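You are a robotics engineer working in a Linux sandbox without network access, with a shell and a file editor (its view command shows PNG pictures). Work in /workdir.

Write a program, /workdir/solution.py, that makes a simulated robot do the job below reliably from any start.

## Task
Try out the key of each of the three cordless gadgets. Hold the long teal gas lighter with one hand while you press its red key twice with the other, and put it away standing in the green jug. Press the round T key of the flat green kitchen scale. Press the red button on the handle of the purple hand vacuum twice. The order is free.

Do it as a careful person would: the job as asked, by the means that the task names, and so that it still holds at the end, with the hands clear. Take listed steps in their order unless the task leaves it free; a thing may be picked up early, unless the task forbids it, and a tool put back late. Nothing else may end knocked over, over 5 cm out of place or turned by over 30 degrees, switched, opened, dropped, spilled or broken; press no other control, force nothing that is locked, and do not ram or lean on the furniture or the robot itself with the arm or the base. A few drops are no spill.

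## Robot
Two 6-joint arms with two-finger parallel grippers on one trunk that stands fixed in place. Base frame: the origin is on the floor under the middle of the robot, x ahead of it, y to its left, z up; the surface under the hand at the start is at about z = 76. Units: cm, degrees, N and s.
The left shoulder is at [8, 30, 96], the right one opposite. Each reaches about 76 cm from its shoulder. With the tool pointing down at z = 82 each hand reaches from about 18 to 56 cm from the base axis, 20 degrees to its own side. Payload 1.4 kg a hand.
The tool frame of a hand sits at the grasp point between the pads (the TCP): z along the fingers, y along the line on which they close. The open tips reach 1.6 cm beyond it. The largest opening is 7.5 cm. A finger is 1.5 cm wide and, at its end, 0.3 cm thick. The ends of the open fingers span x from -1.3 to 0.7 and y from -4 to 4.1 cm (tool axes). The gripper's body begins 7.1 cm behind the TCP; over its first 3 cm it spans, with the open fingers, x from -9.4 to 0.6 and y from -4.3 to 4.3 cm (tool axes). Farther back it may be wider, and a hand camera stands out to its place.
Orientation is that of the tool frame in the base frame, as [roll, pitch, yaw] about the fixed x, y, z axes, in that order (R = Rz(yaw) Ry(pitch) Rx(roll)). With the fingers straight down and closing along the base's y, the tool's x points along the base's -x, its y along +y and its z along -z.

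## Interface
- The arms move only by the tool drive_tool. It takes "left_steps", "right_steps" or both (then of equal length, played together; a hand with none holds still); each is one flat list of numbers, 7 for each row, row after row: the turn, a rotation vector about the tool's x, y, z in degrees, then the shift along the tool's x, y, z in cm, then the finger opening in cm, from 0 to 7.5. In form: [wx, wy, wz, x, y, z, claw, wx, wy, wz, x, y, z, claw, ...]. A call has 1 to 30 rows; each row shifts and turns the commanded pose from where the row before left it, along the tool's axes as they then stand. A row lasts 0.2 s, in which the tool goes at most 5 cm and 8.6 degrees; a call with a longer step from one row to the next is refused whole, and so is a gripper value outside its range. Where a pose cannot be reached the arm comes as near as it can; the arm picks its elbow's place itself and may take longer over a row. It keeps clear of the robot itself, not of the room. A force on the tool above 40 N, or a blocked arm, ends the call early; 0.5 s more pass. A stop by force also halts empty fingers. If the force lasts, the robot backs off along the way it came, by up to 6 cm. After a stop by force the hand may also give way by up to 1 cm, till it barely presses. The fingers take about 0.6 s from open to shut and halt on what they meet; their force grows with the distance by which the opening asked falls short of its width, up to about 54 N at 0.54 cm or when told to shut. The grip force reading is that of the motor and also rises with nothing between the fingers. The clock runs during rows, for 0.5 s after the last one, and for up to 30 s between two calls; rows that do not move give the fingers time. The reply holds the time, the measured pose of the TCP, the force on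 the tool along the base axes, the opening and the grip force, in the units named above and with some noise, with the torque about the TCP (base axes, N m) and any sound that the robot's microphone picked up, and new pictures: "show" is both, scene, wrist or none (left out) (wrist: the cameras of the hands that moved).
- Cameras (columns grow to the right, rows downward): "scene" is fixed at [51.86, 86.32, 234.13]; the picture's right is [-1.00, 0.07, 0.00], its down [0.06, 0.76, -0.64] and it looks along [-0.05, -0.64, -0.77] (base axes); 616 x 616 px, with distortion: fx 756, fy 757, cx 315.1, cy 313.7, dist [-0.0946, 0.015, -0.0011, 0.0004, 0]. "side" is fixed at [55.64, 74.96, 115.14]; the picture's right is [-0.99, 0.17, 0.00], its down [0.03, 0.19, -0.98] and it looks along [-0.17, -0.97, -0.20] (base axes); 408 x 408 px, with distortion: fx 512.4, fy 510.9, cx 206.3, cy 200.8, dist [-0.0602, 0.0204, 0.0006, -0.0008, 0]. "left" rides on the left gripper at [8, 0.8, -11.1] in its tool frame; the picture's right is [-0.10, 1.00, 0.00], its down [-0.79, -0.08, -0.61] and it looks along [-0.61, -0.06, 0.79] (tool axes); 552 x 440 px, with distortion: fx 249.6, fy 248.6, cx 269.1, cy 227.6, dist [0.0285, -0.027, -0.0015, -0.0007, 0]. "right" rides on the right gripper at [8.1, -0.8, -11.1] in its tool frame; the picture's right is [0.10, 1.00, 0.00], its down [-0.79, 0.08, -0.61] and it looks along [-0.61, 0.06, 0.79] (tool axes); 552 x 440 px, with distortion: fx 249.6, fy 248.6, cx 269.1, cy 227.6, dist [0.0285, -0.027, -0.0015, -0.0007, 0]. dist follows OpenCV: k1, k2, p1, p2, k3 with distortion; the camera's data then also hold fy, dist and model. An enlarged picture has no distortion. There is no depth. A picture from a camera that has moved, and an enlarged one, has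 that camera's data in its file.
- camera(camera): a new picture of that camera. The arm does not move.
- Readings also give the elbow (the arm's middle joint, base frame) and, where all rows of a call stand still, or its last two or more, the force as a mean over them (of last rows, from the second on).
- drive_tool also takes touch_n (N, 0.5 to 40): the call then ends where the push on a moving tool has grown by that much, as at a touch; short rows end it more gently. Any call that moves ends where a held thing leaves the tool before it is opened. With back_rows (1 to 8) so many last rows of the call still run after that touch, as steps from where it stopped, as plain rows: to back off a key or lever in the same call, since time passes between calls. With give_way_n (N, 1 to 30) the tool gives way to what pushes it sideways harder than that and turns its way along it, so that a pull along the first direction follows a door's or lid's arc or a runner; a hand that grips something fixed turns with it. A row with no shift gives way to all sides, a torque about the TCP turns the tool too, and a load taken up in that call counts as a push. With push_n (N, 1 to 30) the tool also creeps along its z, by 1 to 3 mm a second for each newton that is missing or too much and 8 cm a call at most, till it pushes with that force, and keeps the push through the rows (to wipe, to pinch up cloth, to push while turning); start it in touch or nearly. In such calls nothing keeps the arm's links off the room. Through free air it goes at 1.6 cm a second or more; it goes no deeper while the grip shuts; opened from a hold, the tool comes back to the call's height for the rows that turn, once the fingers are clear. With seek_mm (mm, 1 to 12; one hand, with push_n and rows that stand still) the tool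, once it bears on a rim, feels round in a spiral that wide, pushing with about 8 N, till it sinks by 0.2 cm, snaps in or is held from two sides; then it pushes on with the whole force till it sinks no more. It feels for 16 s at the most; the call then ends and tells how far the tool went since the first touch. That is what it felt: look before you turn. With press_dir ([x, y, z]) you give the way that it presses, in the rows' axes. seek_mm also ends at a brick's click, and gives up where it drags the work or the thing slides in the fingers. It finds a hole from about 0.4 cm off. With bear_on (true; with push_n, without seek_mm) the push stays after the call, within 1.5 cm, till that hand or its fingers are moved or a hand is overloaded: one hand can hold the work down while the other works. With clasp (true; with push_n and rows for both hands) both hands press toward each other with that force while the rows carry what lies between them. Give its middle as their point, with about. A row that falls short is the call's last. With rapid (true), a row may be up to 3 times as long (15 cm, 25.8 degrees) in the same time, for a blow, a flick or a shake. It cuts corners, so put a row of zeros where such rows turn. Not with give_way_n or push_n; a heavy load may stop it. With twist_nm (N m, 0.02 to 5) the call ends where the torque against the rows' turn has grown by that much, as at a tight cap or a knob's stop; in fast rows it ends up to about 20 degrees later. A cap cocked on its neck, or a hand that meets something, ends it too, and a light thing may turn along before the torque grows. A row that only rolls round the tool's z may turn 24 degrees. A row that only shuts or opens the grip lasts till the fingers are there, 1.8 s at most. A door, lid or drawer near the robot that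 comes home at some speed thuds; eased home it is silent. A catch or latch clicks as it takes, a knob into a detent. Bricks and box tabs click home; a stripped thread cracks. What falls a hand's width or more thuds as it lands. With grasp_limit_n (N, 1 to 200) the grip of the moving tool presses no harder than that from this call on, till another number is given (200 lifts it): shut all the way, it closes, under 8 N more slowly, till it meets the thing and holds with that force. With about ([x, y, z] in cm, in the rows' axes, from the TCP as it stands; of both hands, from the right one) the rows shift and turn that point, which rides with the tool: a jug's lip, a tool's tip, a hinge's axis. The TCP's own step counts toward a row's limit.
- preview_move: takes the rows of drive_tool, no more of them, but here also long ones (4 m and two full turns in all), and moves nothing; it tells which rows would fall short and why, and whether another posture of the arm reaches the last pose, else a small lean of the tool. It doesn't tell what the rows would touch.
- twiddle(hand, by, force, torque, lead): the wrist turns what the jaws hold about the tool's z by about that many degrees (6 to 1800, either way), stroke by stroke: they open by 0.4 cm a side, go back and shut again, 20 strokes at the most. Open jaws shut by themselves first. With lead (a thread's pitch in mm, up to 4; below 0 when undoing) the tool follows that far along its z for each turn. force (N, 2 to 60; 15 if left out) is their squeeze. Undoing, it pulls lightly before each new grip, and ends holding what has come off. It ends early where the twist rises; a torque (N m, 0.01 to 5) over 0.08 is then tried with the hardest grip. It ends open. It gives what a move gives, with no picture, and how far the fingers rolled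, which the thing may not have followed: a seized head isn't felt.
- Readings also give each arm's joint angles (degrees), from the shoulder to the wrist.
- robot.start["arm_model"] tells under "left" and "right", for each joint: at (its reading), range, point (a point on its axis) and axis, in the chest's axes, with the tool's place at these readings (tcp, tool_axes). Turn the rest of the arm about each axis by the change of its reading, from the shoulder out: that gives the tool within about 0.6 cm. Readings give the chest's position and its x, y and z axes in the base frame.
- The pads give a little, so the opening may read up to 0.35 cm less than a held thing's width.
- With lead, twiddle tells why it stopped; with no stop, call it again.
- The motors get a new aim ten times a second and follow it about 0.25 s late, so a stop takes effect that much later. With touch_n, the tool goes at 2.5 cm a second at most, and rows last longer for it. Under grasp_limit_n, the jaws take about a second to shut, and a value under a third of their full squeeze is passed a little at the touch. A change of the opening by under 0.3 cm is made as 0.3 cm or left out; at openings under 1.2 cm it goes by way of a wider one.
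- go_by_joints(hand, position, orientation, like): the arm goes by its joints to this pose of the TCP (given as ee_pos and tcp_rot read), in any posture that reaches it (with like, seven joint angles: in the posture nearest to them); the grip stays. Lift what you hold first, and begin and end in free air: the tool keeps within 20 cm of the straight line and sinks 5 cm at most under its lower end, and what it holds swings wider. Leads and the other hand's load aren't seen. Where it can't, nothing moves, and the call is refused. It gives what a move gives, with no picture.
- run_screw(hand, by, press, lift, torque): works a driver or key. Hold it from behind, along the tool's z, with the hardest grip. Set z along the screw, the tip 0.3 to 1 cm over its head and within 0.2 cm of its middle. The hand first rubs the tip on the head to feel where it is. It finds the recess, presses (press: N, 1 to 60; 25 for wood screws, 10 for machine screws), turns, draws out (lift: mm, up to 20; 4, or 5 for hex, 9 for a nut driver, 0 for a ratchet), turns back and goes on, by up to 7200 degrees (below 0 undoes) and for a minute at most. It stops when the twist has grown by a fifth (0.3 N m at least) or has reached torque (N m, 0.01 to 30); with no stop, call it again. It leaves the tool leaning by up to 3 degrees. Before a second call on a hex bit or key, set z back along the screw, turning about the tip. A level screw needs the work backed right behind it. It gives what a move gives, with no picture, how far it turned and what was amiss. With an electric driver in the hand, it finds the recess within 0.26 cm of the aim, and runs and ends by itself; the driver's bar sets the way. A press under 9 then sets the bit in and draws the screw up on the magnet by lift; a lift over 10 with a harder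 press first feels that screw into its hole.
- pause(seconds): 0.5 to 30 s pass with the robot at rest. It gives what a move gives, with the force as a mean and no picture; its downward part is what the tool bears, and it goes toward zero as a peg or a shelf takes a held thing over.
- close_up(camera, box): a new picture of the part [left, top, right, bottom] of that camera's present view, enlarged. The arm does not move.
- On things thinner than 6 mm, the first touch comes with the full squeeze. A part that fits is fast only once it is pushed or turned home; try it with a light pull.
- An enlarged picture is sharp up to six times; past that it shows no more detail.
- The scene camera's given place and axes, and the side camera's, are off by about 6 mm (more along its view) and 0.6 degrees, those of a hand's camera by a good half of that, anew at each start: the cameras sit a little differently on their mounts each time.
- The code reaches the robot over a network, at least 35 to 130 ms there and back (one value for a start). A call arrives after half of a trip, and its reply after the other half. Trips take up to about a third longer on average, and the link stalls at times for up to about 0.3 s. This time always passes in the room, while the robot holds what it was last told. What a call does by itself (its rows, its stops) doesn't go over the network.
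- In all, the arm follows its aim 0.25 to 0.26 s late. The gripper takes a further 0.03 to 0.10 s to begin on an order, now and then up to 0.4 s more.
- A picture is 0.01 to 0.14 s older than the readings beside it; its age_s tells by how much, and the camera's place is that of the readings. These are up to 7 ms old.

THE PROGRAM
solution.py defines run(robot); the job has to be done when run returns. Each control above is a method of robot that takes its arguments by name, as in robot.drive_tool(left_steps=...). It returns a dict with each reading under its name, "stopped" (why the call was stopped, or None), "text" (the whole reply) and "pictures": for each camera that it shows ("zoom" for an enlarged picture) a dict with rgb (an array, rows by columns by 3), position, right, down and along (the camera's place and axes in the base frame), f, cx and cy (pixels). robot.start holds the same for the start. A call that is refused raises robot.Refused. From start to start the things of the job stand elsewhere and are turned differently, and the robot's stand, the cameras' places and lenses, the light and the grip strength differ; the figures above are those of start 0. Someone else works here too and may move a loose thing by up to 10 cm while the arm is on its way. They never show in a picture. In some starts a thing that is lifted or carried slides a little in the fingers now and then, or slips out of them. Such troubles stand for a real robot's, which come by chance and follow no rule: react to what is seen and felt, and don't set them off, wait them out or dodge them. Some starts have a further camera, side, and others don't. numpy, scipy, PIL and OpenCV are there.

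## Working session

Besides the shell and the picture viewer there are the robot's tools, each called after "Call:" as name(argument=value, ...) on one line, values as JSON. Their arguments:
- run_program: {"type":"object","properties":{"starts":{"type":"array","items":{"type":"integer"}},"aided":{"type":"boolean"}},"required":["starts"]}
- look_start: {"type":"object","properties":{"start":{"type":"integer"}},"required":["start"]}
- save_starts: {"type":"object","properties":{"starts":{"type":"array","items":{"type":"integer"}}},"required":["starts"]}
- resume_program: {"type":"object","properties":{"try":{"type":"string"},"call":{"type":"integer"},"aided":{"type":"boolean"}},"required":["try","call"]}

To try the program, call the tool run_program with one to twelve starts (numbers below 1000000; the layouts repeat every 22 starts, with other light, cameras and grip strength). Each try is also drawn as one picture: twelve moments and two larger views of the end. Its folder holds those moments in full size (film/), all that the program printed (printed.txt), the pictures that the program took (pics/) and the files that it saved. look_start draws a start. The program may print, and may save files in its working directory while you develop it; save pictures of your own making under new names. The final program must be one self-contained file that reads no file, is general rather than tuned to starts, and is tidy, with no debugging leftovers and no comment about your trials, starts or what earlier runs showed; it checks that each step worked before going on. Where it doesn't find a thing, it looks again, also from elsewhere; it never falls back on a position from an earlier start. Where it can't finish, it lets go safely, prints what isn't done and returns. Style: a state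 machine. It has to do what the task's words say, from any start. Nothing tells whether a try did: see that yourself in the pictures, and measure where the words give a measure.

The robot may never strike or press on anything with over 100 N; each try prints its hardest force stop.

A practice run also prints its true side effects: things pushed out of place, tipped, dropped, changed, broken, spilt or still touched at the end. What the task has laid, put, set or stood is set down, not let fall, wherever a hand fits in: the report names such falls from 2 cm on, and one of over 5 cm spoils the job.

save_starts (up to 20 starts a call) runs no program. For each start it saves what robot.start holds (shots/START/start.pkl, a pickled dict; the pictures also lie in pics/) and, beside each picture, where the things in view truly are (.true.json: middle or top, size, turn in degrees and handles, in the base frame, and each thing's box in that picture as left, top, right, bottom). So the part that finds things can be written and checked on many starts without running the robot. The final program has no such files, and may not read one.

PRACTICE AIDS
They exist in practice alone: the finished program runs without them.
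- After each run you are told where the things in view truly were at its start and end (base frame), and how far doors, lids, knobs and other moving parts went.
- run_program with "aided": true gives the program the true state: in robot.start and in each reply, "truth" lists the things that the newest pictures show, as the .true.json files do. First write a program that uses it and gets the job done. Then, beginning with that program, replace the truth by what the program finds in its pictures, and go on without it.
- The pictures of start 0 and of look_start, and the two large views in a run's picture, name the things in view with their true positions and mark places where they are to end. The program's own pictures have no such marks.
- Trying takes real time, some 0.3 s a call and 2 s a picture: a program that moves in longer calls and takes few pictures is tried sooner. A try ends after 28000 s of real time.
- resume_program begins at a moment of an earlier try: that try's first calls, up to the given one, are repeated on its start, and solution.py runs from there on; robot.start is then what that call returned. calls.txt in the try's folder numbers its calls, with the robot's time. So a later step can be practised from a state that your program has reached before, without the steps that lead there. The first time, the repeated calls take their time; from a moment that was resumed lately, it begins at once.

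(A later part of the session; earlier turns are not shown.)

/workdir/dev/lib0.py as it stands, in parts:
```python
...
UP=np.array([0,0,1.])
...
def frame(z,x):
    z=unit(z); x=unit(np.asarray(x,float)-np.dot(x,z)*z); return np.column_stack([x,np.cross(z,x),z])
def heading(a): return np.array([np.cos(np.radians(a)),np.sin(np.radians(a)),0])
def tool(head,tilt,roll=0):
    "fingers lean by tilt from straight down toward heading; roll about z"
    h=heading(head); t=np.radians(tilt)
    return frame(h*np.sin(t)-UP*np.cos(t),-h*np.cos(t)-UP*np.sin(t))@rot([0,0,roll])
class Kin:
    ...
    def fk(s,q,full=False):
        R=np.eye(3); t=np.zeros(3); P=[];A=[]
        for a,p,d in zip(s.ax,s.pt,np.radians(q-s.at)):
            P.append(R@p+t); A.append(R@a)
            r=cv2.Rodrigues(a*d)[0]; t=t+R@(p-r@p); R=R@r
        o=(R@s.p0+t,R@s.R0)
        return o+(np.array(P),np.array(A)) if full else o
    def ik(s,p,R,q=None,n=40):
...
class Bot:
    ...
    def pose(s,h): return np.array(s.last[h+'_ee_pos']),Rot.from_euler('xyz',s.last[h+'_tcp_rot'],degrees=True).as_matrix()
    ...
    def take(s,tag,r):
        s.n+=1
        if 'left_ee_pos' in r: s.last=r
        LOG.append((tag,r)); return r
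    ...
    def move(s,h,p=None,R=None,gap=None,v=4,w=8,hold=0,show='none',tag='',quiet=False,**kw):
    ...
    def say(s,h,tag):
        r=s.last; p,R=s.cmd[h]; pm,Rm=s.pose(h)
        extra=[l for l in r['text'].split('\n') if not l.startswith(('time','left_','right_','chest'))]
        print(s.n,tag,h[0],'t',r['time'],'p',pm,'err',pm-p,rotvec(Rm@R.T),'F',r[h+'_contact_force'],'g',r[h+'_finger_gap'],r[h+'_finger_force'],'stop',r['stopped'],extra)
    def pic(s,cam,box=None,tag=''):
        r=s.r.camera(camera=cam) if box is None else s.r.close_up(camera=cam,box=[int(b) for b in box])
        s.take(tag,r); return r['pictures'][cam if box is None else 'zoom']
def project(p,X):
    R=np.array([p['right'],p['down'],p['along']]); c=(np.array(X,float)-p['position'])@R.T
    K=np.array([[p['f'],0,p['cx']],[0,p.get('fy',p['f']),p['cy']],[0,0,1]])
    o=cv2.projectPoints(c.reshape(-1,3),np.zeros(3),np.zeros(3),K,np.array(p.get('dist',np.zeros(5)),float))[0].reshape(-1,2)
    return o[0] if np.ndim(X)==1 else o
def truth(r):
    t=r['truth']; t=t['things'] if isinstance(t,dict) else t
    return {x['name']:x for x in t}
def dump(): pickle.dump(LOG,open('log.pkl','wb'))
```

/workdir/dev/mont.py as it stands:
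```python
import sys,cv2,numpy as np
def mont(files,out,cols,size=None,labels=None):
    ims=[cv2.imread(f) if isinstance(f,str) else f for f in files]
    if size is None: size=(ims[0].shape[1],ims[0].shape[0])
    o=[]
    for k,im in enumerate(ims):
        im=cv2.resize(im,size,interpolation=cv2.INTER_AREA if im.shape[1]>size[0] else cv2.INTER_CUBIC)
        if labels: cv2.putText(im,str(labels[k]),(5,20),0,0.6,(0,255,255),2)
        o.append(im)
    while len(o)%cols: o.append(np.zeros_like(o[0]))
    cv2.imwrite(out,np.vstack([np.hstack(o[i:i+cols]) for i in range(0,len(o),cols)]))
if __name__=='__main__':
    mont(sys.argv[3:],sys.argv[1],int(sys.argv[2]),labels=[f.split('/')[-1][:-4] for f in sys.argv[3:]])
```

```bash
cd /workdir; ls runs/003_start6 runs/003_start6/pics | head -70; cut -c1-330 runs/003_start6/printed.txt | sed 's/"right joints allow[^"]*"//' | head -62
```

```text
runs/003_start6:
calls.txt
film
film.png
log.pkl
pics
printed.txt
solution.py

runs/003_start6/pics:
000_left.json
000_left.png
000_right.json
000_right.png
000_scene.json
000_scene.png
000_side.json
000_side.png
003_right.json
003_right.png
004_zoom.json
004_zoom.png
035_right.json
035_right.png
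037_right.json
037_right.png
037_scene.json
037_scene.png
038_zoom.json
038_zoom.png
040_right.json
040_right.png
041_right.json
041_right.png
041_scene.json
041_scene.png
042_zoom.json
042_zoom.png
044_zoom.json
044_zoom.png
045_zoom.json
045_zoom.png
046_zoom.json
046_zoom.png
[{'name': 'gas lighter', 'centre': [51.6, -22.0, 77.5], 'size': [24.0, 2.4, 3.0], 'yaw': 111.0, 'tilt': 0, 'foot_top_z': [76.0, 79.0]}, {'name': 'lighter trigger', 'centre': [53.1, -25.7, 79.4], 'moves': 'slides', 'axis': [0.0, 0.0, -1.0], 'now': -0.0, 'shut_open': [0.0, 0.4]}, {'name': 'jug', 'centre': [60.1, -56.0, 84.0], 'siz
1 still r t 1.2 p [ 39.62 -30.09  88.44] err [ 0.   -0.01  0.  ] [0. 0. 0.] F [0.2, 0.2, 0.6] g 7.5 0.1 stop None []
2 still r t 2.4 p [ 39.62 -30.09  88.44] err [ 0.   -0.01  0.  ] [0. 0. 0.] F [-0.3, 0.7, 0.2] g 7.5 0.1 stop None []
time: 2.4
left_ee_pos: [39.83, 29.73, 88.55]
left_tcp_rot: [-179.6, 0.4, 179.4]
left_contact_force: [-0.7, -0.8, -0.5]
left_mean force: [-0.1, -0.22, 0.0]
left_wrist_torque: [-0.01, -0.01, -0.01]
left_finger_gap: 7.5
left_finger_force: 0.0
left_joint angles: [0.3, 26.7, 0.0, 93.2, 59.7, 89.6, -0.3]
left_elbow: [19.8, 29.89, 119.6]
right_ee_pos: [39.62, -30.09, 88.44]
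right_tcp_rot: [179.6, -0.1, -180.0]
right_contact_force: [-0.3, 0.7, 0.2]
right_mean force: [-0.35, -0.25, 0.16]
right_wrist_torque: [-0.02, -0.02, 0.03]
right_finger_gap: 7.5
right_finger_force: 0.1
right_joint angles: [-0.3, 26.7, 0.0, 93.4, 60.0, 89.6, -0.3]
right_elbow: [19.89, -30.11, 119.62]
right joints allow a turn about the tool's z of: [120.0, -120.0]
chest position: [-0.01, -0.01, 96.02]
chest axes: [[1.0, 0.0, 0.0], [0.0, 1.0, 0.0], [0.0, 0.0, 1.0]]
['stopped', 'text', 'time', 'left_ee_pos', 'left_tcp_rot', 'left_contact_force', 'left_mean force', 'left_wrist_torque', 'left_finger_gap', 'left_finger_force', 'left_joint angles', 'left_elbow', 'right_ee_pos', 'right_tcp_rot', 'right_contact_force', 'right_mean force', 'right_wrist_torque', 'right_finger_gap', 'right_finger_fo
3 close r t 4.9 p [ 39.62 -30.09  88.44] err [ 0.   -0.01  0.  ] [0. 0. 0.] F [-1.3, 0.4, -0.7] g 0.0 45.1 stop None []
['stopped', 'text', 'time', 'left_ee_pos', 'left_tcp_rot', 'left_contact_force', 'left_mean force', 'left_wrist_torque', 'left_finger_gap', 'left_finger_force', 'left_joint angles', 'left_elbow', 'right_ee_pos', 'right_tcp_rot', 'right_contact_force', 'right_mean force', 'right_wrist_torque', 'right_finger_gap', 'right_finger_fo
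{'position': array([ 31.55, -30.93,  99.61]), 'right': array([-0.1 ,  1.  ,  0.01]), 'down': array([0.79, 0.07, 0.61]), 'along': array([ 0.61,  0.06, -0.79]), 'f': 1201.0, 'cx': 266.8, 'cy': 373.1, 'age_s': 0.024} (443, 552, 3)
4.81 times; it has an f, cx and cy of its own
5 up r t 6.2 p [ 39.49 -30.09  97.96] err [-0.13 -0.01 -0.48] [ 0.   1.  -0.1] F [-4.3, 0.2, -3.3] g 0.0 44.7 stop None []
6 still r t 7.6 p [ 39.5  -30.08  98.  ] err [-0.12  0.   -0.44] [ 0.   0.9 -0.1] F [-1.2, 0.1, -2.7] g 0.0 44.8 stop None []
7 x+.2 r t 8.5 p [ 39.79 -30.08  98.28] err [-0.03  0.   -0.16] [-0.   0.3 -0. ] F [-3.4, -0.1, -1.7] g 0.0 45.0 stop None []
8 x+.2 r t 9.3 p [ 39.96 -30.08  98.5 ] err [-0.06  0.    0.06] [-0.  -0.1 -0.1] F [-5.2, 0.5, -3.4] g 0.0 45.1 stop None []
9 x+.2 r t 10.1 p [ 40.11 -30.07  98.59] err [-0.11  0.01  0.15] [-0.  -0.3 -0.1] F [-4.1, 0.2, -0.6] g 0.0 44.3 stop None []
10 x+.2 r t 10.9 p [ 40.34 -30.06  98.59] err [-0.08  0.02  0.15] [ 0.  -0.2  0. ] F [-4.7, -0.4, -2.4] g 0.0 45.7 stop None []
11 x+.2 r t 11.8 p [ 40.52 -30.14  98.51] err [-0.1  -0.06  0.07] [-0.  -0.2 -0.1] F [-6.1, -0.2, -3.2] g 0.0 45.9 stop None []
12 x-.2 r t 12.6 p [ 40.52 -30.11  98.51] err [ 0.1  -0.03  0.07] [-0.  -0.2 -0.1] F [0.0, 0.4, 0.0] g 0.0 45.3 stop None []
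13 x-.2 r t 13.4 p [ 40.28 -30.07  98.3 ] err [ 0.06  0.01 -0.14] [ 0.   0.4 -0.1] F [3.5, -1.0, 1.9] g 0.0 45.2 stop None []
14 x-.2 r t 14.2 p [ 40.1  -30.03  98.23] err [ 0.08  0.05 -0.21] [ 0.   0.6 -0. ] F [7.3, -0.5, 2.2] g 0.0 45.3 stop None []
15 x-.2 r t 15.0 p [ 39.88 -30.03  98.19] err [ 0.06  0.05 -0.25] [-0.   0.7  0. ] F [6.2, -0.1, 1.1] g 0.0 45.0 stop None []
16 x-.2 r t 15.8 p [ 39.71 -30.08  98.2 ] err [ 0.09  0.   -0.24] [ 0.   0.6 -0.1] F [8.0, 0.2, 2.8] g 0.0 45.5 stop None []
17 x-.2 r t 16.7 p [ 39.46 -30.05  98.19] err [ 0.04  0.03 -0.25] [ 0.   0.6 -0. ] F [9.5, -0.1, 2.0] g 0.0 45.8 stop None []
18 x-.2 r t 17.5 p [ 39.28 -30.06  98.19] err [ 0.06  0.02 -0.25] [ 0.   0.6 -0. ] F [5.4, 0.3, 1.8] g 0.0 45.1 stop None []
19 y+.2 r t 18.3 p [ 39.25 -29.94  98.12] err [ 0.03 -0.06 -0.32] [-0.   0.6  0.1] F [7.1, -0.5, 2.1] g 0.0 45.0 stop None []
20 y+.2 r t 19.1 p [ 39.26 -29.8   98.12] err [ 0.04 -0.12 -0.32] [-0.   0.7  0.1] F [3.7, -1.5, 0.9] g 0.0 46.0 stop None []
21 y+.2 r t 20.0 p [ 39.28 -29.62  98.13] err [ 0.06 -0.14 -0.31] [-0.   0.7  0.1] F [2.8, -0.7, 0.3] g 0.0 45.2 stop None []
22 y+.2 r t 20.8 p [ 39.29 -29.45  98.15] err [ 0.07 -0.17 -0.29] [-0.   0.7  0.1] F [6.6, -1.2, 1.7] g 0.0 44.8 stop None []
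23 y+.2 r t 21.6 p [ 39.25 -29.23  98.12] err [ 0.03 -0.15 -0.32] [-0.   0.7  0.1] F [7.5, -1.4, 2.2] g 0.0 45.5 stop None []
24 y+.2 r t 22.4 p [ 39.25 -29.03  98.14] err [ 0.03 -0.15 -0.3 ] [-0.   0.7  0.1] F [2.0, 0.2, 0.1] g 0.0 45.7 stop None []
25 z-.2 r t 23.2 p [ 39.26 -29.02  98.01] err [ 0.04 -0.14 -0.23] [-0.   0.6  0.1] F [5.3, -0.8, 1.1] g 0.0 45.4 stop None []
26 z-.2 r t 24.1 p [ 39.22 -29.04  97.81] err [ 0.   -0.16 -0.23] [-0.   0.7  0.1] F [1.6, -1.1, 0.0] g 0.0 45.1 stop None []
27 z-.2 r t 24.9 p [ 39.32 -28.97  97.66] err [ 0.1  -0.09 -0.18] [-0.   0.5  0.1] F [4.2, -0.1, 1.3] g 0.0 45.2 stop None []
28 z-.2 r t 25.7 p [ 39.28 -28.98  97.49] err [ 0.06 -0.1  -0.15] [-0.   0.6  0.1] F [4.1, -0.6, 1.0] g 0.0 45.0 stop None []
29 z-.2 r t 26.5 p [ 39.24 -28.97  97.27] err [ 0.02 -0.09 -0.17] [-0.   0.7  0.1] F [4.3, 0.3, 1.7] g 0.0 45.7 stop None []
30 z-.2 r t 27.4 p [ 39.2  -29.01  97.  ] err [-0.02 -0.13 -0.24] [-0.   0.8  0.1] F [-0.9, -0.2, -0.9] g 0.0 45.3 stop None []
31 vac far r t 30.6 p [ 56.36 -27.47  98.93] err [ 0.06 -0.07 -0.47] [-0.02  0.56  0.12] F [-2.1, -1.4, -1.4] g 0.0 45.5 stop None []
32 vac near r t 31.8 p [ 64.95 -27.57  95.88] err [-0.22 -0.17  0.35] [-0.1  -0.35  0.23] F [-10.3, 0.4, -1.2] g 0.0 44.7 stop None []
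34 vac far r t 33.2 p [ 56.76 -27.37  99.51] err [0.46 0.03 0.11] [-0.09 -0.45  0.05] F [4.8, 0.5, 0.7] g 0.0 45.3 stop None []
35 scale far r t 36.4 p [49.68 -6.49 95.03] err [ 2.18 -6.59  2.53] [ 12.68  -7.32 -27.59] F [0.5, -0.3, 0.9] g 0.0 44.9 stop None ['right hand out of reach, approached as far as the arm can: row 13 (row 13: joint 4 at its end (1 is at the shoulder); short by 1.7 cm and 7.0 degrees)', "right joints allow a turn about the tool's 
36 scale near r t 37.6 p [51.07 -5.03 84.36] err [ 3.57 -5.13  2.26] [ 11.82  -6.35 -27.24] F [1.6, 0.3, 0.5] g 0.0 45.6 stop None []
38 scale far r t 39.0 p [49.21 -6.48 93.48] err [ 1.71 -6.58  0.98] [ 10.72  -5.43 -27.3 ] F [-3.2, -0.8, 0.1] g 0.0 45.2 stop None []
```

```bash
cd /workdir; cat > dev/v.py <<'E'
import sys,glob,cv2,numpy as np
sys.path.insert(0,'dev')
from mont import mont
run=sorted(glob.glob('runs/%s*'%sys.argv[1]))[-1]
fs=[f for a in sys.argv[3:] for f in sorted(glob.glob(f'{run}/pics/{a}*.png'))]
ims=[]
for f in fs:
    im=cv2.imread(f); c=np.zeros((480,552,3),np.uint8); s=min(552/im.shape[1],480/im.shape[0]); im=cv2.resize(im,None,fx=s,fy=s,interpolation=cv2.INTER_AREA); c[:im.shape[0],:im.shape[1]]=im; ims.append(c)
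mont(ims,'dev/m1.png',int(sys.argv[2]),labels=[f.split('/')[-1][:-4] for f in fs])
E
python3 dev/v.py 003 3 003 004 035 037_r 038 041_r 044 045 046
python3 -c "
import pickle,sys; sys.path.insert(0,'dev')
from lib0 import *
L=pickle.load(open('runs/003_start6/log.pkl','rb'))
K=Kin(L[0][1],'right')
for t,r in L[30:]:
    if 'right_ee_pos' in r:
        q=np.array(r['right_joint angles'])[[0,1,3,4,5,6]]; print(t,q,K.fk(q)[0]-r['right_ee_pos'])
print(K.ik(np.array([47.5,0.1,92.5]),tool(40,0,0)))
print(K.ik(np.array([47.5,0.1,82]),tool(40,0,0)))
"
```

```text
z-.2 [ 1.4 24.1 77.8 79.  89.6  1.3] [-0.01  0.02 -0.02]
vac far [-2.7 16.2 98.4 21.  88.  77.9] [-0.02 -0.03 -0.  ]
vac near [-2.3 36.1 76.8 21.7 88.3 78.2] [ 0.03 -0.01  0.04]
vac far [-2.5 16.2 97.7 20.6 88.3 78.2] [-0.   -0.06  0.03]
scale far [25.4 62.6 15.1 88.7 84.9 13.7] [0.   0.01 0.01]
scale near [26.2 61.9 41.5 64.2 85.1 14. ] [ 0.01 -0.03  0.01]
scale far [25.7 63.1 17.7 88.2 85.2 13.6] [ 0.   -0.04  0.06]
(array([36.29, 73.05,  3.59, 88.  , 90.01, -3.75]), np.float64(4.731144286394396))
(array([36.28, 80.48, 11.02, 86.68, 90.01, -3.74]), np.float64(2.774746113489511))
```

View /workdir/dev/m1.png

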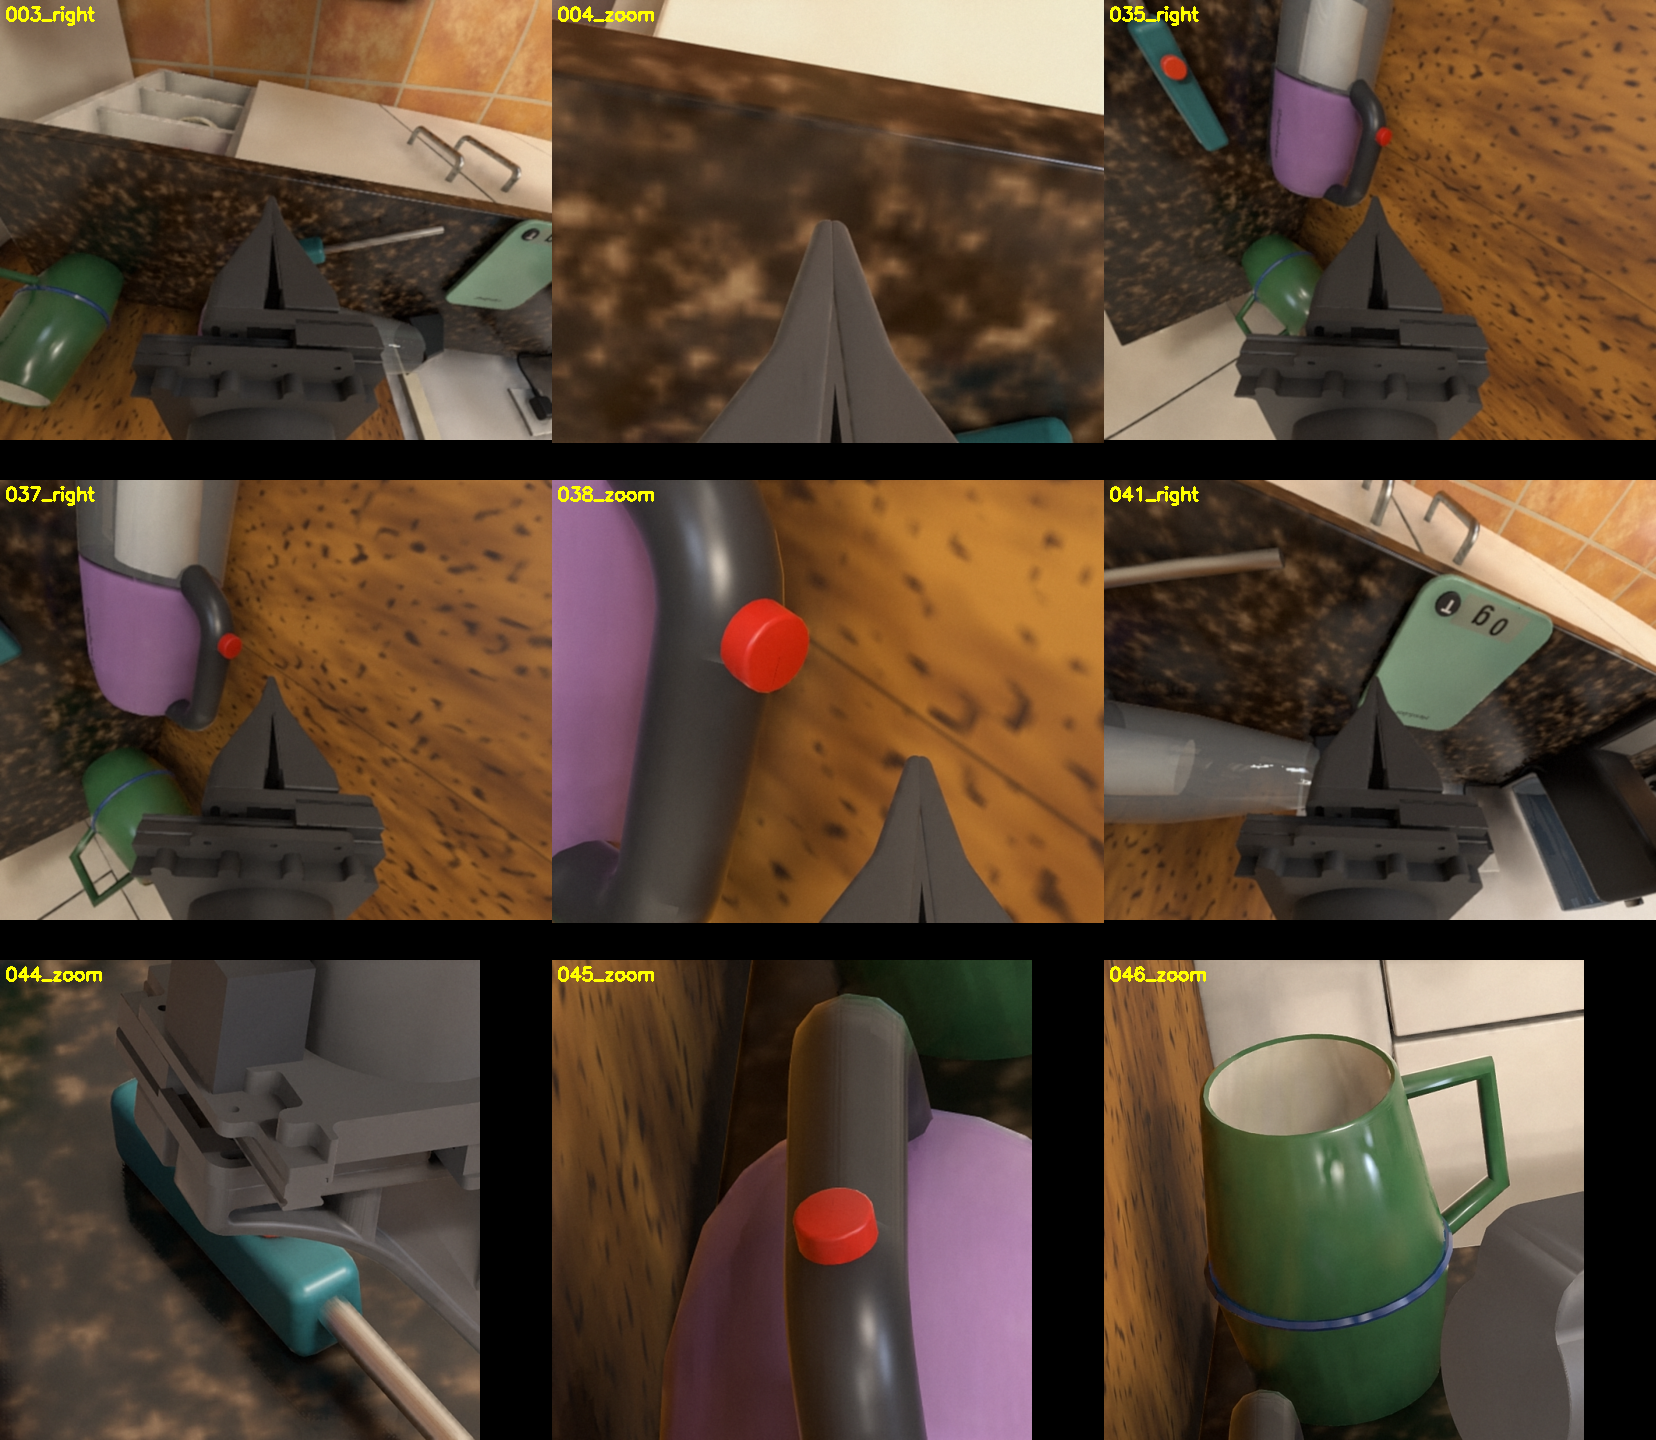

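```bash
cd /workdir; cat > dev/lay.py <<'E'
import json,pickle,glob,sys
sys.path.insert(0,'dev')
from lib0 import *
def load(i):
    s=pickle.load(open(f'shots/{i}/start.pkl','rb')); T={}
    for f in glob.glob(f'shots/{i}/pics/*.true.json'):
        for t in json.load(open(f))['things']: T.setdefault(t['name'],t)
    return s,T
E
cat > dev/ik1.py <<'E'
from lay import *
for i in range(22):
    s,T=load(i); KR=Kin(s,'right'); KL=Kin(s,'left')
    q0=np.array([0,30,90,50,90,0.])
    k=np.array(T['lighter trigger']['centre']); yaw=T['gas lighter']['yaw']; n=heading(yaw)
    g=k-3.5*n; g[2]=77.9
    o=f'{i} yaw {yaw} '
    for th in(20,30):
      for lean in (0,):
        t=np.radians(th); R=frame(n*np.sin(t)-UP*np.cos(t),n)
        qq=q0.copy(); qq[5]=90*np.sign(yaw)
        q,e=KR.ik(g,R,qq); q2,e2=KR.ik(g+[0,0,8],R,q); o+=f' | th{th} {np.round(q)} {e:.1f} up {np.round(q2[2:4])} {e2:.1f}'
    print(o)
E
cd dev; ln -s ../shots shots; ln -s ../runs runs; python3 ik1.py
```

```text
0 yaw 107.0  | th20 [-12.  80.  27.  83.  73.  60.] 0.0 up [10. 88.] 2.2 | th30 [-14.  94.   2.  88.  65.  56.] 1.3 up [ 2. 88.] 3.7
1 yaw 74.0  | th20 [-26.  43. 100.  41.  70.  79.] 0.0 up [95. 55.] 0.0 | th30 [-30.  47.  98.  43.  61.  74.] 0.0 up [94. 57.] 0.0
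2 yaw 92.0  | th20 [-13.  58.  71.  56.  71.  74.] 0.0 up [65. 69.] 0.0 | th30 [-16.  63.  66.  61.  62.  70.] 0.0 up [61. 73.] 0.0
3 yaw -71.0  | th20 [ 21.  52.  82.  47. 110. -88.] 0.0 up [76. 60.] 0.0 | th30 [ 24.  55.  81.  47. 120. -84.] 0.0 up [76. 59.] 0.0
4 yaw 86.0  | th20 [-13.  48.  90.  45.  70.  81.] 0.0 up [84. 59.] 0.0 | th30 [-16.  52.  87.  47.  61.  76.] 0.0 up [83. 60.] 0.0
5 yaw -69.0  | th20 [ 20.  47.  92.  40. 110. -91.] 0.0 up [87. 54.] 0.0 | th30 [ 23.  50.  92.  39. 120. -88.] 0.0 up [88. 53.] 0.0
6 yaw 111.0  | th20 [-9. 86. 14. 88. 73. 59.] 0.8 up [32. 88.] 5.9 | th30 [-11.  94.   2.  88.  65.  55.] 2.0 up [ 2. 88.] 4.6
7 yaw 102.0  | th20 [-15.  61.  66.  63.  72.  62.] 0.0 up [59. 76.] 0.0 | th30 [-17.  68.  56.  72.  64.  57.] 0.0 up [50. 84.] 0.0
8 yaw 100.0  | th20 [-6. 56. 75. 55. 71. 73.] 0.0 up [69. 68.] 0.0 | th30 [-9. 61. 70. 60. 62. 68.] 0.0 up [65. 72.] 0.0
9 yaw -103.0  | th20 [ 26.  90.   7.  88. 106. -50.] 1.8 up [ 7. 88.] 3.7 | th30 [ 28.  91.   7.  88. 112. -46.] 3.8 up [ 7. 88.] 6.2
10 yaw -77.0  | th20 [ 34.  79.  28.  80. 109. -68.] 0.0 up [ 9. 88.] 1.4 | th30 [ 36.  83.  26.  84. 117. -64.] 2.5 up [28. 86.] 7.1
11 yaw 91.0  | th20 [-13.  62.  62.  61.  71.  75.] 0.0 up [55. 74.] 0.0 | th30 [-15.  68.  56.  66.  61.  71.] 0.0 up [50. 78.] 0.0
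12 yaw -76.0  | th20 [ 34.  61.  65.  61. 109. -69.] 0.0 up [59. 74.] 0.0 | th30 [ 36.  67.  58.  68. 118. -65.] 0.0 up [52. 80.] 0.0
13 yaw 84.0  | th20 [-11.  52.  82.  48.  70.  85.] 0.0 up [76. 61.] 0.0 | th30 [-14.  56.  80.  49.  60.  81.] 0.0 up [76. 61.] 0.0
14 yaw -124.0  | th20 [ 18.  92.   2.  88. 102. -37.] 4.6 up [ 2. 88.] 6.8 | th30 [ 19.  93.   2.  88. 108. -35.] 7.0 up [ 2. 88.] 9.4
15 yaw 72.0  | th20 [-21.  46.  94.  41.  70.  87.] 0.0 up [89. 55.] 0.0 | th30 [-24.  49.  93.  41.  60.  83.] 0.0 up [89. 54.] 0.0
16 yaw 97.0  | th20 [-7. 60. 67. 58. 71. 76.] 0.0 up [61. 71.] 0.0 | th30 [-9. 65. 62. 62. 61. 71.] 0.0 up [57. 75.] 0.0
17 yaw 80.0  | th20 [-8. 44. 98. 38. 70. 92.] 0.0 up [92. 52.] 0.0 | th30 [-11.  47.  97.  36.  60.  89.] 0.0 up [94. 50.] 0.0
18 yaw 124.0  | th20 [-13.  92.   2.  88.  76.  42.] 3.0 up [ 2. 88.] 5.8 | th30 [-15.  94.   2.  88.  70.  39.] 5.6 up [ 2. 88.] 8.4
19 yaw 83.0  | th20 [ -3.  43. 100.  36.  70.  95.] 0.0 up [95. 50.] 0.0 | th30 [ -6.  46. 100.  34.  60.  91.] 0.0 up [96. 47.] 0.0
20 yaw 58.0  | th20 [ -5.  42. 101.  27.  72. 118.] 0.3 up [96. 41.] 0.3 | th30 [ -8.  43. 106.  17.  63. 118.] 0.0 up [103.  32.] 0.0
21 yaw 87.0  | th20 [-15.  49.  89.  47.  70.  77.] 0.0 up [84. 60.] 0.0 | th30 [-18.  53.  85.  50.  61.  73.] 0.0 up [81. 63.] 0.0
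```

```bash
cd /workdir; sed -i "s/extra=\[l for l in r\['text'\].split('\\\\n') if not l.startswith(('time','left_','right_','chest'))\]/extra=[l for l in r['text'].split('\\\\n') if not l.startswith(('time','left_','right_','chest','left joints','right joints'))]/" dev/lib0.py; grep -n "extra=" dev/lib0.py
cat > dev/ik2.py <<'E'
from lay import *
s,T=load(2); KR=Kin(s,'right'); KL=Kin(s,'left')
for k in([61.3,-26.8,91.4],[66.3,-22,91.4],[71.3,-24.6,91.4]):
  for roll in(0,60,90,-90):
    o=f'{k} roll {roll}'
    for tilt in(20,30,40,50):
        R=tool(5,tilt,roll); q,e=KR.ik(np.array(k)+[0,0,2]-1.6*R[:,2],R,[0,30,90,50,90,roll]); o+=f' | {tilt}: {np.round(q[2:4])} {e:.1f}'
    print(o)
for k in([42.5,-2.9,77.5],[47.5,-2.4,77.5],[52.5,2.9,77.5]):
  for roll in(0,60,90,-90):
    o=f'{k} roll {roll}'
    hd=np.degrees(np.arctan2(k[1]-30,k[0]-6))
    for tilt in(0,10,20,30):
        R=tool(hd,tilt,roll); q,e=KL.ik(np.array(k)+[0,0,2]-1.6*R[:,2],R,[-hd,30,90,50,90,-roll]); o+=f' | {tilt}: {np.round(q[2:4])} {e:.1f}'
    print(o)
E
cd dev; python3 ik2.py
```

```text
73:        extra=[l for l in r['text'].split('\n') if not l.startswith(('time','left_','right_','chest','left joints','right joints'))]
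[61.3, -26.8, 91.4] roll 0 | 20: [ 4. 86.] 2.2 | 30: [47. 55.] 0.0 | 40: [73. 32.] 0.0 | 50: [91. 12.] 0.0
[61.3, -26.8, 91.4] roll 60 | 20: [14. 81.] 0.2 | 30: [60. 49.] 0.0 | 40: [81. 28.] 0.0 | 50: [96.  8.] 0.0
[61.3, -26.8, 91.4] roll 90 | 20: [44. 66.] 0.0 | 30: [71. 43.] 0.0 | 40: [88. 23.] 0.0 | 50: [103.   3.] 0.0
[61.3, -26.8, 91.4] roll -90 | 20: [46. 65.] 0.0 | 30: [72. 42.] 0.0 | 40: [90. 22.] 0.0 | 50: [104.   2.] 0.0
[66.3, -22, 91.4] roll 0 | 20: [ 2. 82.] 6.3 | 30: [ 2. 75.] 2.6 | 40: [44. 44.] 0.0 | 50: [71. 19.] 0.0
[66.3, -22, 91.4] roll 60 | 20: [ 2. 83.] 4.4 | 30: [14. 69.] 0.3 | 40: [59. 36.] 0.0 | 50: [79. 14.] 0.0
[66.3, -22, 91.4] roll 90 | 20: [ 2. 84.] 2.6 | 30: [43. 54.] 0.0 | 40: [70. 30.] 0.0 | 50: [87.  8.] 0.0
[66.3, -22, 91.4] roll -90 | 20: [ 2. 84.] 2.9 | 30: [39. 57.] 0.0 | 40: [67. 31.] 0.0 | 50: [85.  9.] 0.0
[71.3, -24.6, 91.4] roll 0 | 20: [ 2. 79.] 9.9 | 30: [ 2. 71.] 6.1 | 40: [ 2. 62.] 2.4 | 50: [44. 31.] 0.0
[71.3, -24.6, 91.4] roll 60 | 20: [ 2. 79.] 8.1 | 30: [ 2. 71.] 4.4 | 40: [10. 58.] 0.4 | 50: [57. 23.] 0.0
[71.3, -24.6, 91.4] roll 90 | 20: [ 2. 80.] 6.3 | 30: [ 2. 72.] 2.7 | 40: [40. 43.] 0.0 | 50: [67. 17.] 0.0
[71.3, -24.6, 91.4] roll -90 | 20: [ 2. 80.] 6.3 | 30: [ 2. 72.] 2.7 | 40: [41. 42.] 0.0 | 50: [67. 17.] 0.0
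[42.5, -2.9, 77.5] roll 0 | 0: [ 8. 88.] 0.5 | 10: [57. 55.] 0.0 | 20: [79. 35.] 0.0 | 30: [96. 16.] 0.0
[42.5, -2.9, 77.5] roll 60 | 0: [40. 73.] 0.0 | 10: [68. 50.] 0.0 | 20: [87. 30.] 0.0 | 30: [102.  11.] 0.0
[42.5, -2.9, 77.5] roll 90 | 0: [56. 66.] 0.0 | 10: [78. 45.] 0.0 | 20: [94. 26.] 0.0 | 30: [108.   7.] 0.0
[42.5, -2.9, 77.5] roll -90 | 0: [56. 66.] 0.0 | 10: [78. 45.] 0.0 | 20: [94. 26.] 0.0 | 30: [108.   7.] 0.0
[47.5, -2.4, 77.5] roll 0 | 0: [ 2. 88.] 3.4 | 10: [24. 71.] 0.0 | 20: [63. 42.] 0.0 | 30: [83. 21.] 0.0
[47.5, -2.4, 77.5] roll 60 | 0: [ 5. 88.] 2.0 | 10: [48. 59.] 0.0 | 20: [73. 37.] 0.0 | 30: [91. 17.] 0.0
[47.5, -2.4, 77.5] roll 90 | 0: [16. 85.] 0.0 | 10: [62. 52.] 0.0 | 20: [82. 32.] 0.0 | 30: [97. 12.] 0.0
[47.5, -2.4, 77.5] roll -90 | 0: [16. 85.] 0.0 | 10: [62. 52.] 0.0 | 20: [82. 32.] 0.0 | 30: [97. 12.] 0.0
[52.5, 2.9, 77.5] roll 0 | 0: [ 2. 88.] 4.4 | 10: [ 6. 80.] 0.8 | 20: [57. 45.] 0.0 | 30: [79. 23.] 0.0
[52.5, 2.9, 77.5] roll 60 | 0: [ 2. 88.] 2.6 | 10: [38. 64.] 0.0 | 20: [68. 39.] 0.0 | 30: [86. 18.] 0.0
[52.5, 2.9, 77.5] roll 90 | 0: [ 5. 88.] 1.1 | 10: [55. 56.] 0.0 | 20: [77. 34.] 0.0 | 30: [93. 14.] 0.0
[52.5, 2.9, 77.5] roll -90 | 0: [ 5. 88.] 1.1 | 10: [55. 56.] 0.0 | 20: [77. 34.] 0.0 | 30: [93. 14.] 0.0
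```

```bash
cd /workdir; cat > dev/e2.py <<'E'
def zoomat(b,cam,X,w,tag):
    p=b.robot0['pictures'][cam] if cam in('scene','side') else b.pic(cam)
    u=project(p,X); H,W=p['rgb'].shape[:2]; u=np.clip(u,w,[W-w,H-w]); return b.pic(cam,[u[0]-w,u[1]-w,u[0]+w,u[1]+w],tag)
def now(b,n):
    T=truth(b.last); return T[n]['now'] if n in T else None
def run(robot):
    b=Bot(robot); b.robot0=robot.start
    T=truth(robot.start)
    h='right'; name='hand vacuum power button'
    k=np.array(T[name]['handles'][0])
    R=tool(5,35,90)
    b.move(h,b.cmd[h][0]+[0,0,10],gap=0,tag='up')
    b.move(h,k+[-5,0,6],R,tag='vac far')
    b.move(h,k+[0,0,1.5]-1.6*R[:,2],R,tag='vac near',show='both')
    zoomat(b,h,k+[0,0,1],46,'vaczoom'); zoomat(b,'scene',k+[0,0,1],50,'s')
    for i in range(11):
        b.move(h,b.cmd[h][0]+[0,0,-0.3],tag='down'); print('   now',now(b,name))
    zoomat(b,h,k+[0,0,1],46,'vaczoom');  zoomat(b,'scene',k+[0,0,1],50,'s'); print('   now',now(b,name))
    for i in range(4):
        b.move(h,b.cmd[h][0]+[0,0,0.8],tag='up'); print('   now',now(b,name))
    r=b.take('pause',robot.pause(seconds=1)); b.say(h,'pause')
    zoomat(b,h,k+[0,0,1],46,'vaczoom')
    b.move(h,b.cmd[h][0]+[0,0,-3.3],tag='touch',touch_n=5); print('   now',now(b,name))
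    b.cmd[h]=b.pose(h)
    b.move(h,hold=2,tag='still')
    b.move(h,b.cmd[h][0]+[0,0,4],tag='up')
    r=b.take('pause',robot.pause(seconds=1)); b.say(h,'pause')
    b.move(h,k+[-15,0,8],R,tag='vac far')
    h='left'; name='kitchen scale tare button'
    k=np.array(T[name]['handles'][0])
    R=tool(-38,15,90)
    b.move(h,k+[-3,3,10],R,gap=0,tag='scale far')
    b.move(h,k+[0,0,1.5]-1.6*R[:,2],R,tag='scale near',show='both')
    zoomat(b,h,k+[0,0,1],46,'zoom'); zoomat(b,'scene',k+[0,0,1],50,'s')
    for i in range(11):
        b.move(h,b.cmd[h][0]+[0,0,-0.3],tag='down'); print('   now',now(b,name))
    zoomat(b,h,k+[0,0,1],46,'zoom'); print('   now',now(b,name))
    b.move(h,b.cmd[h][0]+[0,0,5],tag='up',show='wrist')
    dump()
E
cat dev/lib0.py dev/e2.py > solution.py
```

```text
(no output)
```

Call:
run_program(starts=[4], aided=true)

```text
start 4: the program ran to its end; ended at 38 s after 51 calls; force stops 0; side effects: none; picture: runs/004_start4/film.png
truly, at the start (base frame, cm): gas lighter middle [48.3, -22.1, 77.5], turned 86.0 degrees; lighter trigger middle [48.0, -26.1, 79.4], slid to -0.0 (shut 0.0, open 0.4); jug middle [51.6, -46.2, 84.0], turned 17.0 degrees; kitchen scale tare button middle [42.5, 5.2, 77.4], slid to -0.0 (shut 0.0, open 0.2); hand vacuum power button middle [61.3, -22.3, 91.2], slid to -0.0 (shut 0.0, open 0.2); hand vacuum middle [62.0, -14.3, 83.6], turned -95.0 degrees; capsule lid middle [54.0, 38.3, 100.1], turned to -0.0 degrees (shut 0.0, open 100.0); kitchen scale middle [49.0, 8.6, 76.6], turned -95.0 degrees; coffee machine middle [60.7, 37.7, 87.6], turned -95.0 degrees; coffee key middle [63.1, 33.9, 96.5], slid to -0.0 (shut 0.0, open 0.4); water tank middle [70.7, 36.7, 86.7], turned -95.0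 degrees; coffee machine cord middle [71.4, 27.6, 77.4]; toaster cancel button middle [58.1, 61.1, 79.8], slid to -0.0 (shut 0.0, open 0.2); sixth sideboard door middle [41.5, -17.4, 46.5], turned to 0.0 degrees (shut 0.0, open 95.0)
truly, at the end (base frame, cm): gas lighter middle [48.3, -22.1, 77.5], turned 86.0 degrees; lighter trigger middle [48.0, -26.1, 79.4], slid to -0.0 (shut 0.0, open 0.4); jug middle [51.6, -46.2, 84.0], turned 17.0 degrees; kitchen scale tare button middle [42.5, 5.2, 77.4], slid to -0.0 (shut 0.0, open 0.2); hand vacuum power button middle [61.3, -22.3, 91.2], slid to -0.0 (shut 0.0, open 0.2); kitchen scale middle [49.0, 8.6, 76.6], turned -95.0 degrees; hand vacuum middle [62.0, -14.3, 83.6], turned -95.0 degrees; coffee machine middle [60.7, 37.7, 87.6], turned -95.0 degrees; fifth sideboard door middle [45.0, 19.7, 46.5], turned to 0.0 degrees (shut 0.0, open 95.0); coffee key middle [63.1, 33.9, 96.5], slid to -0.0 (shut 0.0, open 0.4); capsule lid middle [54.0, 38.3, 100.1], turned to -0.0 degrees (shut 0.0, open 100.0); sixth sideboard door middle [41.5, -17.4, 46.5], turned to 0.0 degrees (shut 0.0, open 95.0); water tank middle [70.7, 36.7, 86.7], turned -95.0 degrees
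truly, parts that move: lighter trigger slides from 0 (shut) to 4 (open) mm: -0 at the start, -0 to -0 on the way, -0 at the end; kitchen scale tare button slides from 0 (shut) to 2 (open) mm: -0 at the start, -0 to 2 on the way, -0 at the end; hand vacuum power button slides from 0 (shut) to 2 (open) mm: -0 at the start, -0 to 0.2 on the way, -0 at the end; capsule lid turns from 0 (shut) to 100 (open) degrees: -0 at the start, -0 to -0 on the way, -0 at the end; coffee key slides from 0 (shut) to 4 (open) mm: -0 at the start, -0 to -0 on the way, -0 at the end; toaster cancel button slides from 0 (shut) to 2 (open) mm: -0 at the start, -0 to -0 on the way, -0 at the end; sixth sideboard door turns from 0 (shut) to 95 (open) degrees: 0 at the start, 0 to 0 on the way, 0 at the end; fifth sideboard door turns from 0 (shut) to 95 (open) degrees: 0 at the start, 0 to 0 on the way, 0 at the end
on the row's line, as far along as the tool got"]
   now -0.0
29 still r t 20.6 p [ 60.33 -22.27  92.96] err [ 0.01 -0.01  0.01] [ 0.   0.  -0.1] F [-2.5, 0.8, -0.7] g 0.0 44.2 stop None []
30 up r t 21.4 p [ 60.16 -22.31  96.08] err [-0.16 -0.05 -0.87] [ 0.03  0.81 -0.1 ] F [0.4, 0.7, -3.1] g 0.0 43.7 stop None []
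31 pause r t 22.9 p [ 60.2  -22.33  96.16] err [-0.12 -0.07 -0.79] [ 0.04  0.71 -0.1 ] F [-0.4, -0.3, -2.3] g 0.0 44.0 stop None []
32 vac far r t 24.2 p [ 46.49 -22.32  99.35] err [ 0.19 -0.02 -0.05] [ 0.13 -0.29 -0.2 ] F [7.3, -0.5, 2.8] g 0.0 44.1 stop None []
33 scale far l t 28.0 p [39.28  8.6  87.56] err [-0.22  0.4   0.06] [0.42 0.05 0.6 ] F [-3.2, 3.4, -0.3] g 0.0 38.3 stop None []
34 scale near l t 28.9 p [42.11  5.68 81.09] err [-0.06  0.23  0.54] [ 0.16 -0.12  0.1 ] F [-6.0, 4.5, 0.6] g 0.0 38.8 stop None []
38 down l t 29.8 p [42.14  5.63 80.74] err [-0.03  0.18  0.49] [ 0.16 -0.12  0.1 ] F [-1.1, 1.7, 0.7] g 0.0 38.5 stop None []
   now -0.0
39 down l t 30.6 p [42.16  5.59 80.35] err [-0.01  0.14  0.4 ] [ 0.22 -0.04  0.1 ] F [-1.5, 2.0, 0.1] g 0.0 38.8 stop None []
   now -0.0
40 down l t 31.3 p [42.31  5.44 80.26] err [ 0.14 -0.01  0.61] [-0.09 -0.44  0.1 ] F [-1.4, 1.7, 1.2] g 0.0 38.7 stop None []
   now -0.0
41 down l t 32.0 p [42.33  5.49 79.91] err [0.16 0.04 0.56] [ 0.03 -0.28  0.2 ] F [-1.9, 1.1, 1.1] g 0.0 38.3 stop None []
   now -0.0
42 down l t 32.8 p [42.42  5.39 79.71] err [ 0.25 -0.06  0.66] [-0.09 -0.44  0.1 ] F [-0.4, 0.3, 1.4] g 0.0 38.7 stop None []
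   now -0.0
43 down l t 33.5 p [42.46  5.34 79.45] err [ 0.29 -0.11  0.7 ] [-0.09 -0.44  0.1 ] F [-0.4, 0.6, 2.1] g 0.0 38.8 stop None []
   now 0.04
44 down l t 34.3 p [42.45  5.33 79.37] err [ 0.28 -0.12  0.92] [-0.15 -0.52  0.1 ] F [-0.1, 0.7, 3.0] g 0.0 38.6 stop None ['heard: click']
   now 0.12
45 down l t 35.0 p [42.45  5.36 79.27] err [ 0.28 -0.09  1.12] [-0.15 -0.52  0.1 ] F [-1.0, 0.1, 5.2] g 0.0 39.0 stop None []
   now 0.2
46 down l t 35.8 p [42.47  5.39 79.24] err [ 0.3  -0.06  1.39] [-0.15 -0.52  0.2 ] F [-2.7, 2.1, 5.8] g 0.0 39.0 stop None []
   now 0.2
47 down l t 36.5 p [42.48  5.41 79.2 ] err [ 0.31 -0.04  1.65] [ 0.01 -0.64  0.3 ] F [-5.8, 3.7, 8.5] g 0.0 38.9 stop None []
   now 0.2
48 down l t 37.2 p [42.46  5.39 79.2 ] err [ 0.29 -0.06  1.95] [-0.05 -0.72  0.3 ] F [-3.4, 2.1, 9.8] g 0.0 39.2 stop None []
   now 0.2
   now 0.2
51 up l t 38.3 p [41.97  5.82 81.37] err [-0.2   0.37 -0.88] [1.25 0.8  0.21] F [1.5, -1.3, -3.0] g 0.0 38.8 stop None []
```

```bash
cd /workdir; head -40 runs/004_start4/printed.txt | paste -sd' ' | sed 's/ \([0-9]* [a-z ]* [rl] t \)/\n\1/g' | cut -c1-400; ls runs/004_start4/pics/*.png | xargs -n1 basename | paste -sd' '; python3 dev/v.py 004 3 '*zoom'
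```

```text
1 up r t 1.2 p [ 39.66 -30.16  97.79] err [-0.08 -0.08 -0.69] [-0.   1.4 -0.2] F [-4.0, 0.6, -4.1] g 0.0 44.2 stop None []
2 vac far r t 4.1 p [ 56.33 -22.35  97.09] err [ 0.03 -0.05 -0.31] [-0.08  0.9   0.3 ] F [4.3, 0.1, 1.7] g 0.0 43.9 stop None []
3 vac near r t 5.0 p [ 59.95 -22.26  94.48] err [-0.44  0.12  0.27] [-0.04  0.4   0.3 ] F [-12.0, -0.6, -1.5] g 0.0 44.1 stop None []
7 down r t 6.0 p [ 60.16 -22.28  94.26] err [-0.23  0.1   0.35] [-0.02  0.2   0.3 ] F [-1.3, -0.5, 0.6] g 0.0 44.0 stop None []    now -0.0
8 down r t 6.7 p [ 60.34 -22.27  94.26] err [-0.05  0.11  0.65] [ 0.02 -0.2   0.3 ] F [-2.5, -0.5, 1.8] g 0.0 44.3 stop None []    now -0.0
9 down r t 7.4 p [ 60.48 -22.3   94.07] err [0.09 0.08 0.76] [ 0.04 -0.4   0.2 ] F [-1.0, 1.5, 2.0] g 0.0 43.7 stop None []    now -0.0
10 down r t 8.2 p [ 60.49 -22.27  93.83] err [0.1  0.11 0.82] [ 0.04 -0.4   0.2 ] F [-0.1, -0.2, 2.3] g 0.0 43.4 stop None []    now -0.0
11 down r t 8.9 p [ 60.5  -22.28  93.58] err [0.11 0.1  0.87] [ 0.04 -0.5   0.2 ] F [0.2, 0.4, 1.4] g 0.0 44.0 stop None []    now -0.0
12 down r t 9.7 p [ 60.41 -22.31  93.07] err [0.02 0.07 0.66] [ 0.03 -0.3   0.2 ] F [2.4, -0.1, 0.0] g 0.0 43.1 stop None []    now -0.0
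13 down r t 10.4 p [ 60.44 -22.29  92.94] err [0.05 0.09 0.83] [ 0.04 -0.5   0.2 ] F [0.2, -0.2, 1.1] g 0.0 43.4 stop None []    now -0.0
14 down r t 11.1 p [ 60.54 -22.29  92.65] err [0.15 0.09 0.84] [ 0.05 -0.6   0.2 ] F [2.5, 1.5, 2.9] g 0.0 44.1 stop None []    now -0.0
15 down r t 11.9 p [ 60.64 -22.22  92.63] err [0.25 0.16 1.12] [ 0.09 -1.    0.3 ] F [-4.0, -0.1, 2.3] g 0.0 43.7 stop None []    now 0.0
16 down r t 12.6 p [ 60.76 -22.3   92.59] err [0.37 0.08 1.38] [ 0.12 -1.39  0.2 ] F [2.5, -0.5, 4.2] g 0.0 43.5 stop None []    now 0.02
17 down r t 13.4 p [ 60.93 -22.32  92.54] err [0.54 0.06 1.63] [ 0.16 -1.79  0.2 ] F [-1.4, 0.5, 3.0] g 0.0 43.8 stop None []    now 0.02    now 0.02
21 up r t 14.3 p [ 60.9  -22.29  92.61] err [0.51 0.09 0.9 ] [ 0.15 -1.69  0.2 ] F [-0.7, 0.2, 1.0] g 0.0 43.8 stop None []    now 0.0
22 up r t 15.0 p [ 60.52 -22.35  92.67] err [0.13 0.03 0.16] [ 0.03 -0.3   0.2 ] F [-5.5, 0.3, -1.2] g 0.0 43.7 stop None []    now -0.0
23 up r t 15.8 p [ 60.4  -22.36  93.06] err [ 0.01  0.02 -0.25] [-0.03  0.3   0.2 ] F [-0.4, 0.3, -1.8] g 0.0 43.6 stop None []    now -0.0
24 up r t 16.5 p [ 60.36 -22.31  93.5 ] err [-0.03  0.07 -0.61] [0.03 0.81 0.2 ] F [-3.7, 0.7, -2.1] g 0.0 43.9 stop None []    now -0.0
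25 pause r t 18.0 p [ 60.37 -22.31  93.51] err [-0.02  0.07 -0.6 ] [-0.07  0.8   0.2 ] F [-1.0, -0.3, -1.8] g 0.0 43.7 stop None []
28 touch r t 19.5 p [ 60.32 -22.26  92.95] err [-0.07  0.12  2.14] [-0.04  0.5   0.3 ] F [-3.4, -0.6, -1.2] g 0.0 43.7 stop stopped in row 1 (right hand): the force on the tool changed by as much as was asked; the commanded pose now lies on the row's line, as far along as the tool got ["stopped in row 1 (right hand): the force on the tool changed by as much as was asked; the commanded pose now lie
29 still r t 20.6 p [ 60.33 -22.27  92.96] err [ 0.01 -0.01  0.01] [ 0.   0.  -0.1] F [-2.5, 0.8, -0.7] g 0.0 44.2 stop None []
30 up r t 21.4 p [ 60.16 -22.31  96.08] err [-0.16 -0.05 -0.87] [ 0.03  0.81 -0.1 ] F [0.4, 0.7, -3.1] g 0.0 43.7 stop None []
31 pause r t 22.9 p [ 60.2  -22.33  96.16] err [-0.12 -0.07 -0.79] [ 0.04  0.71 -0.1 ] F [-0.4, -0.3, -2.3] g 0.0 44.0 stop None []
000_left.png 000_right.png 000_scene.png 000_side.png 003_right.png 003_scene.png 004_right.png 005_zoom.png 006_zoom.png 019_right.png 020_zoom.png 021_zoom.png 028_right.png 029_zoom.png 038_left.png 038_scene.png 039_left.png 040_zoom.png 041_zoom.png 054_left.png 055_zoom.png 056_left.png
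```

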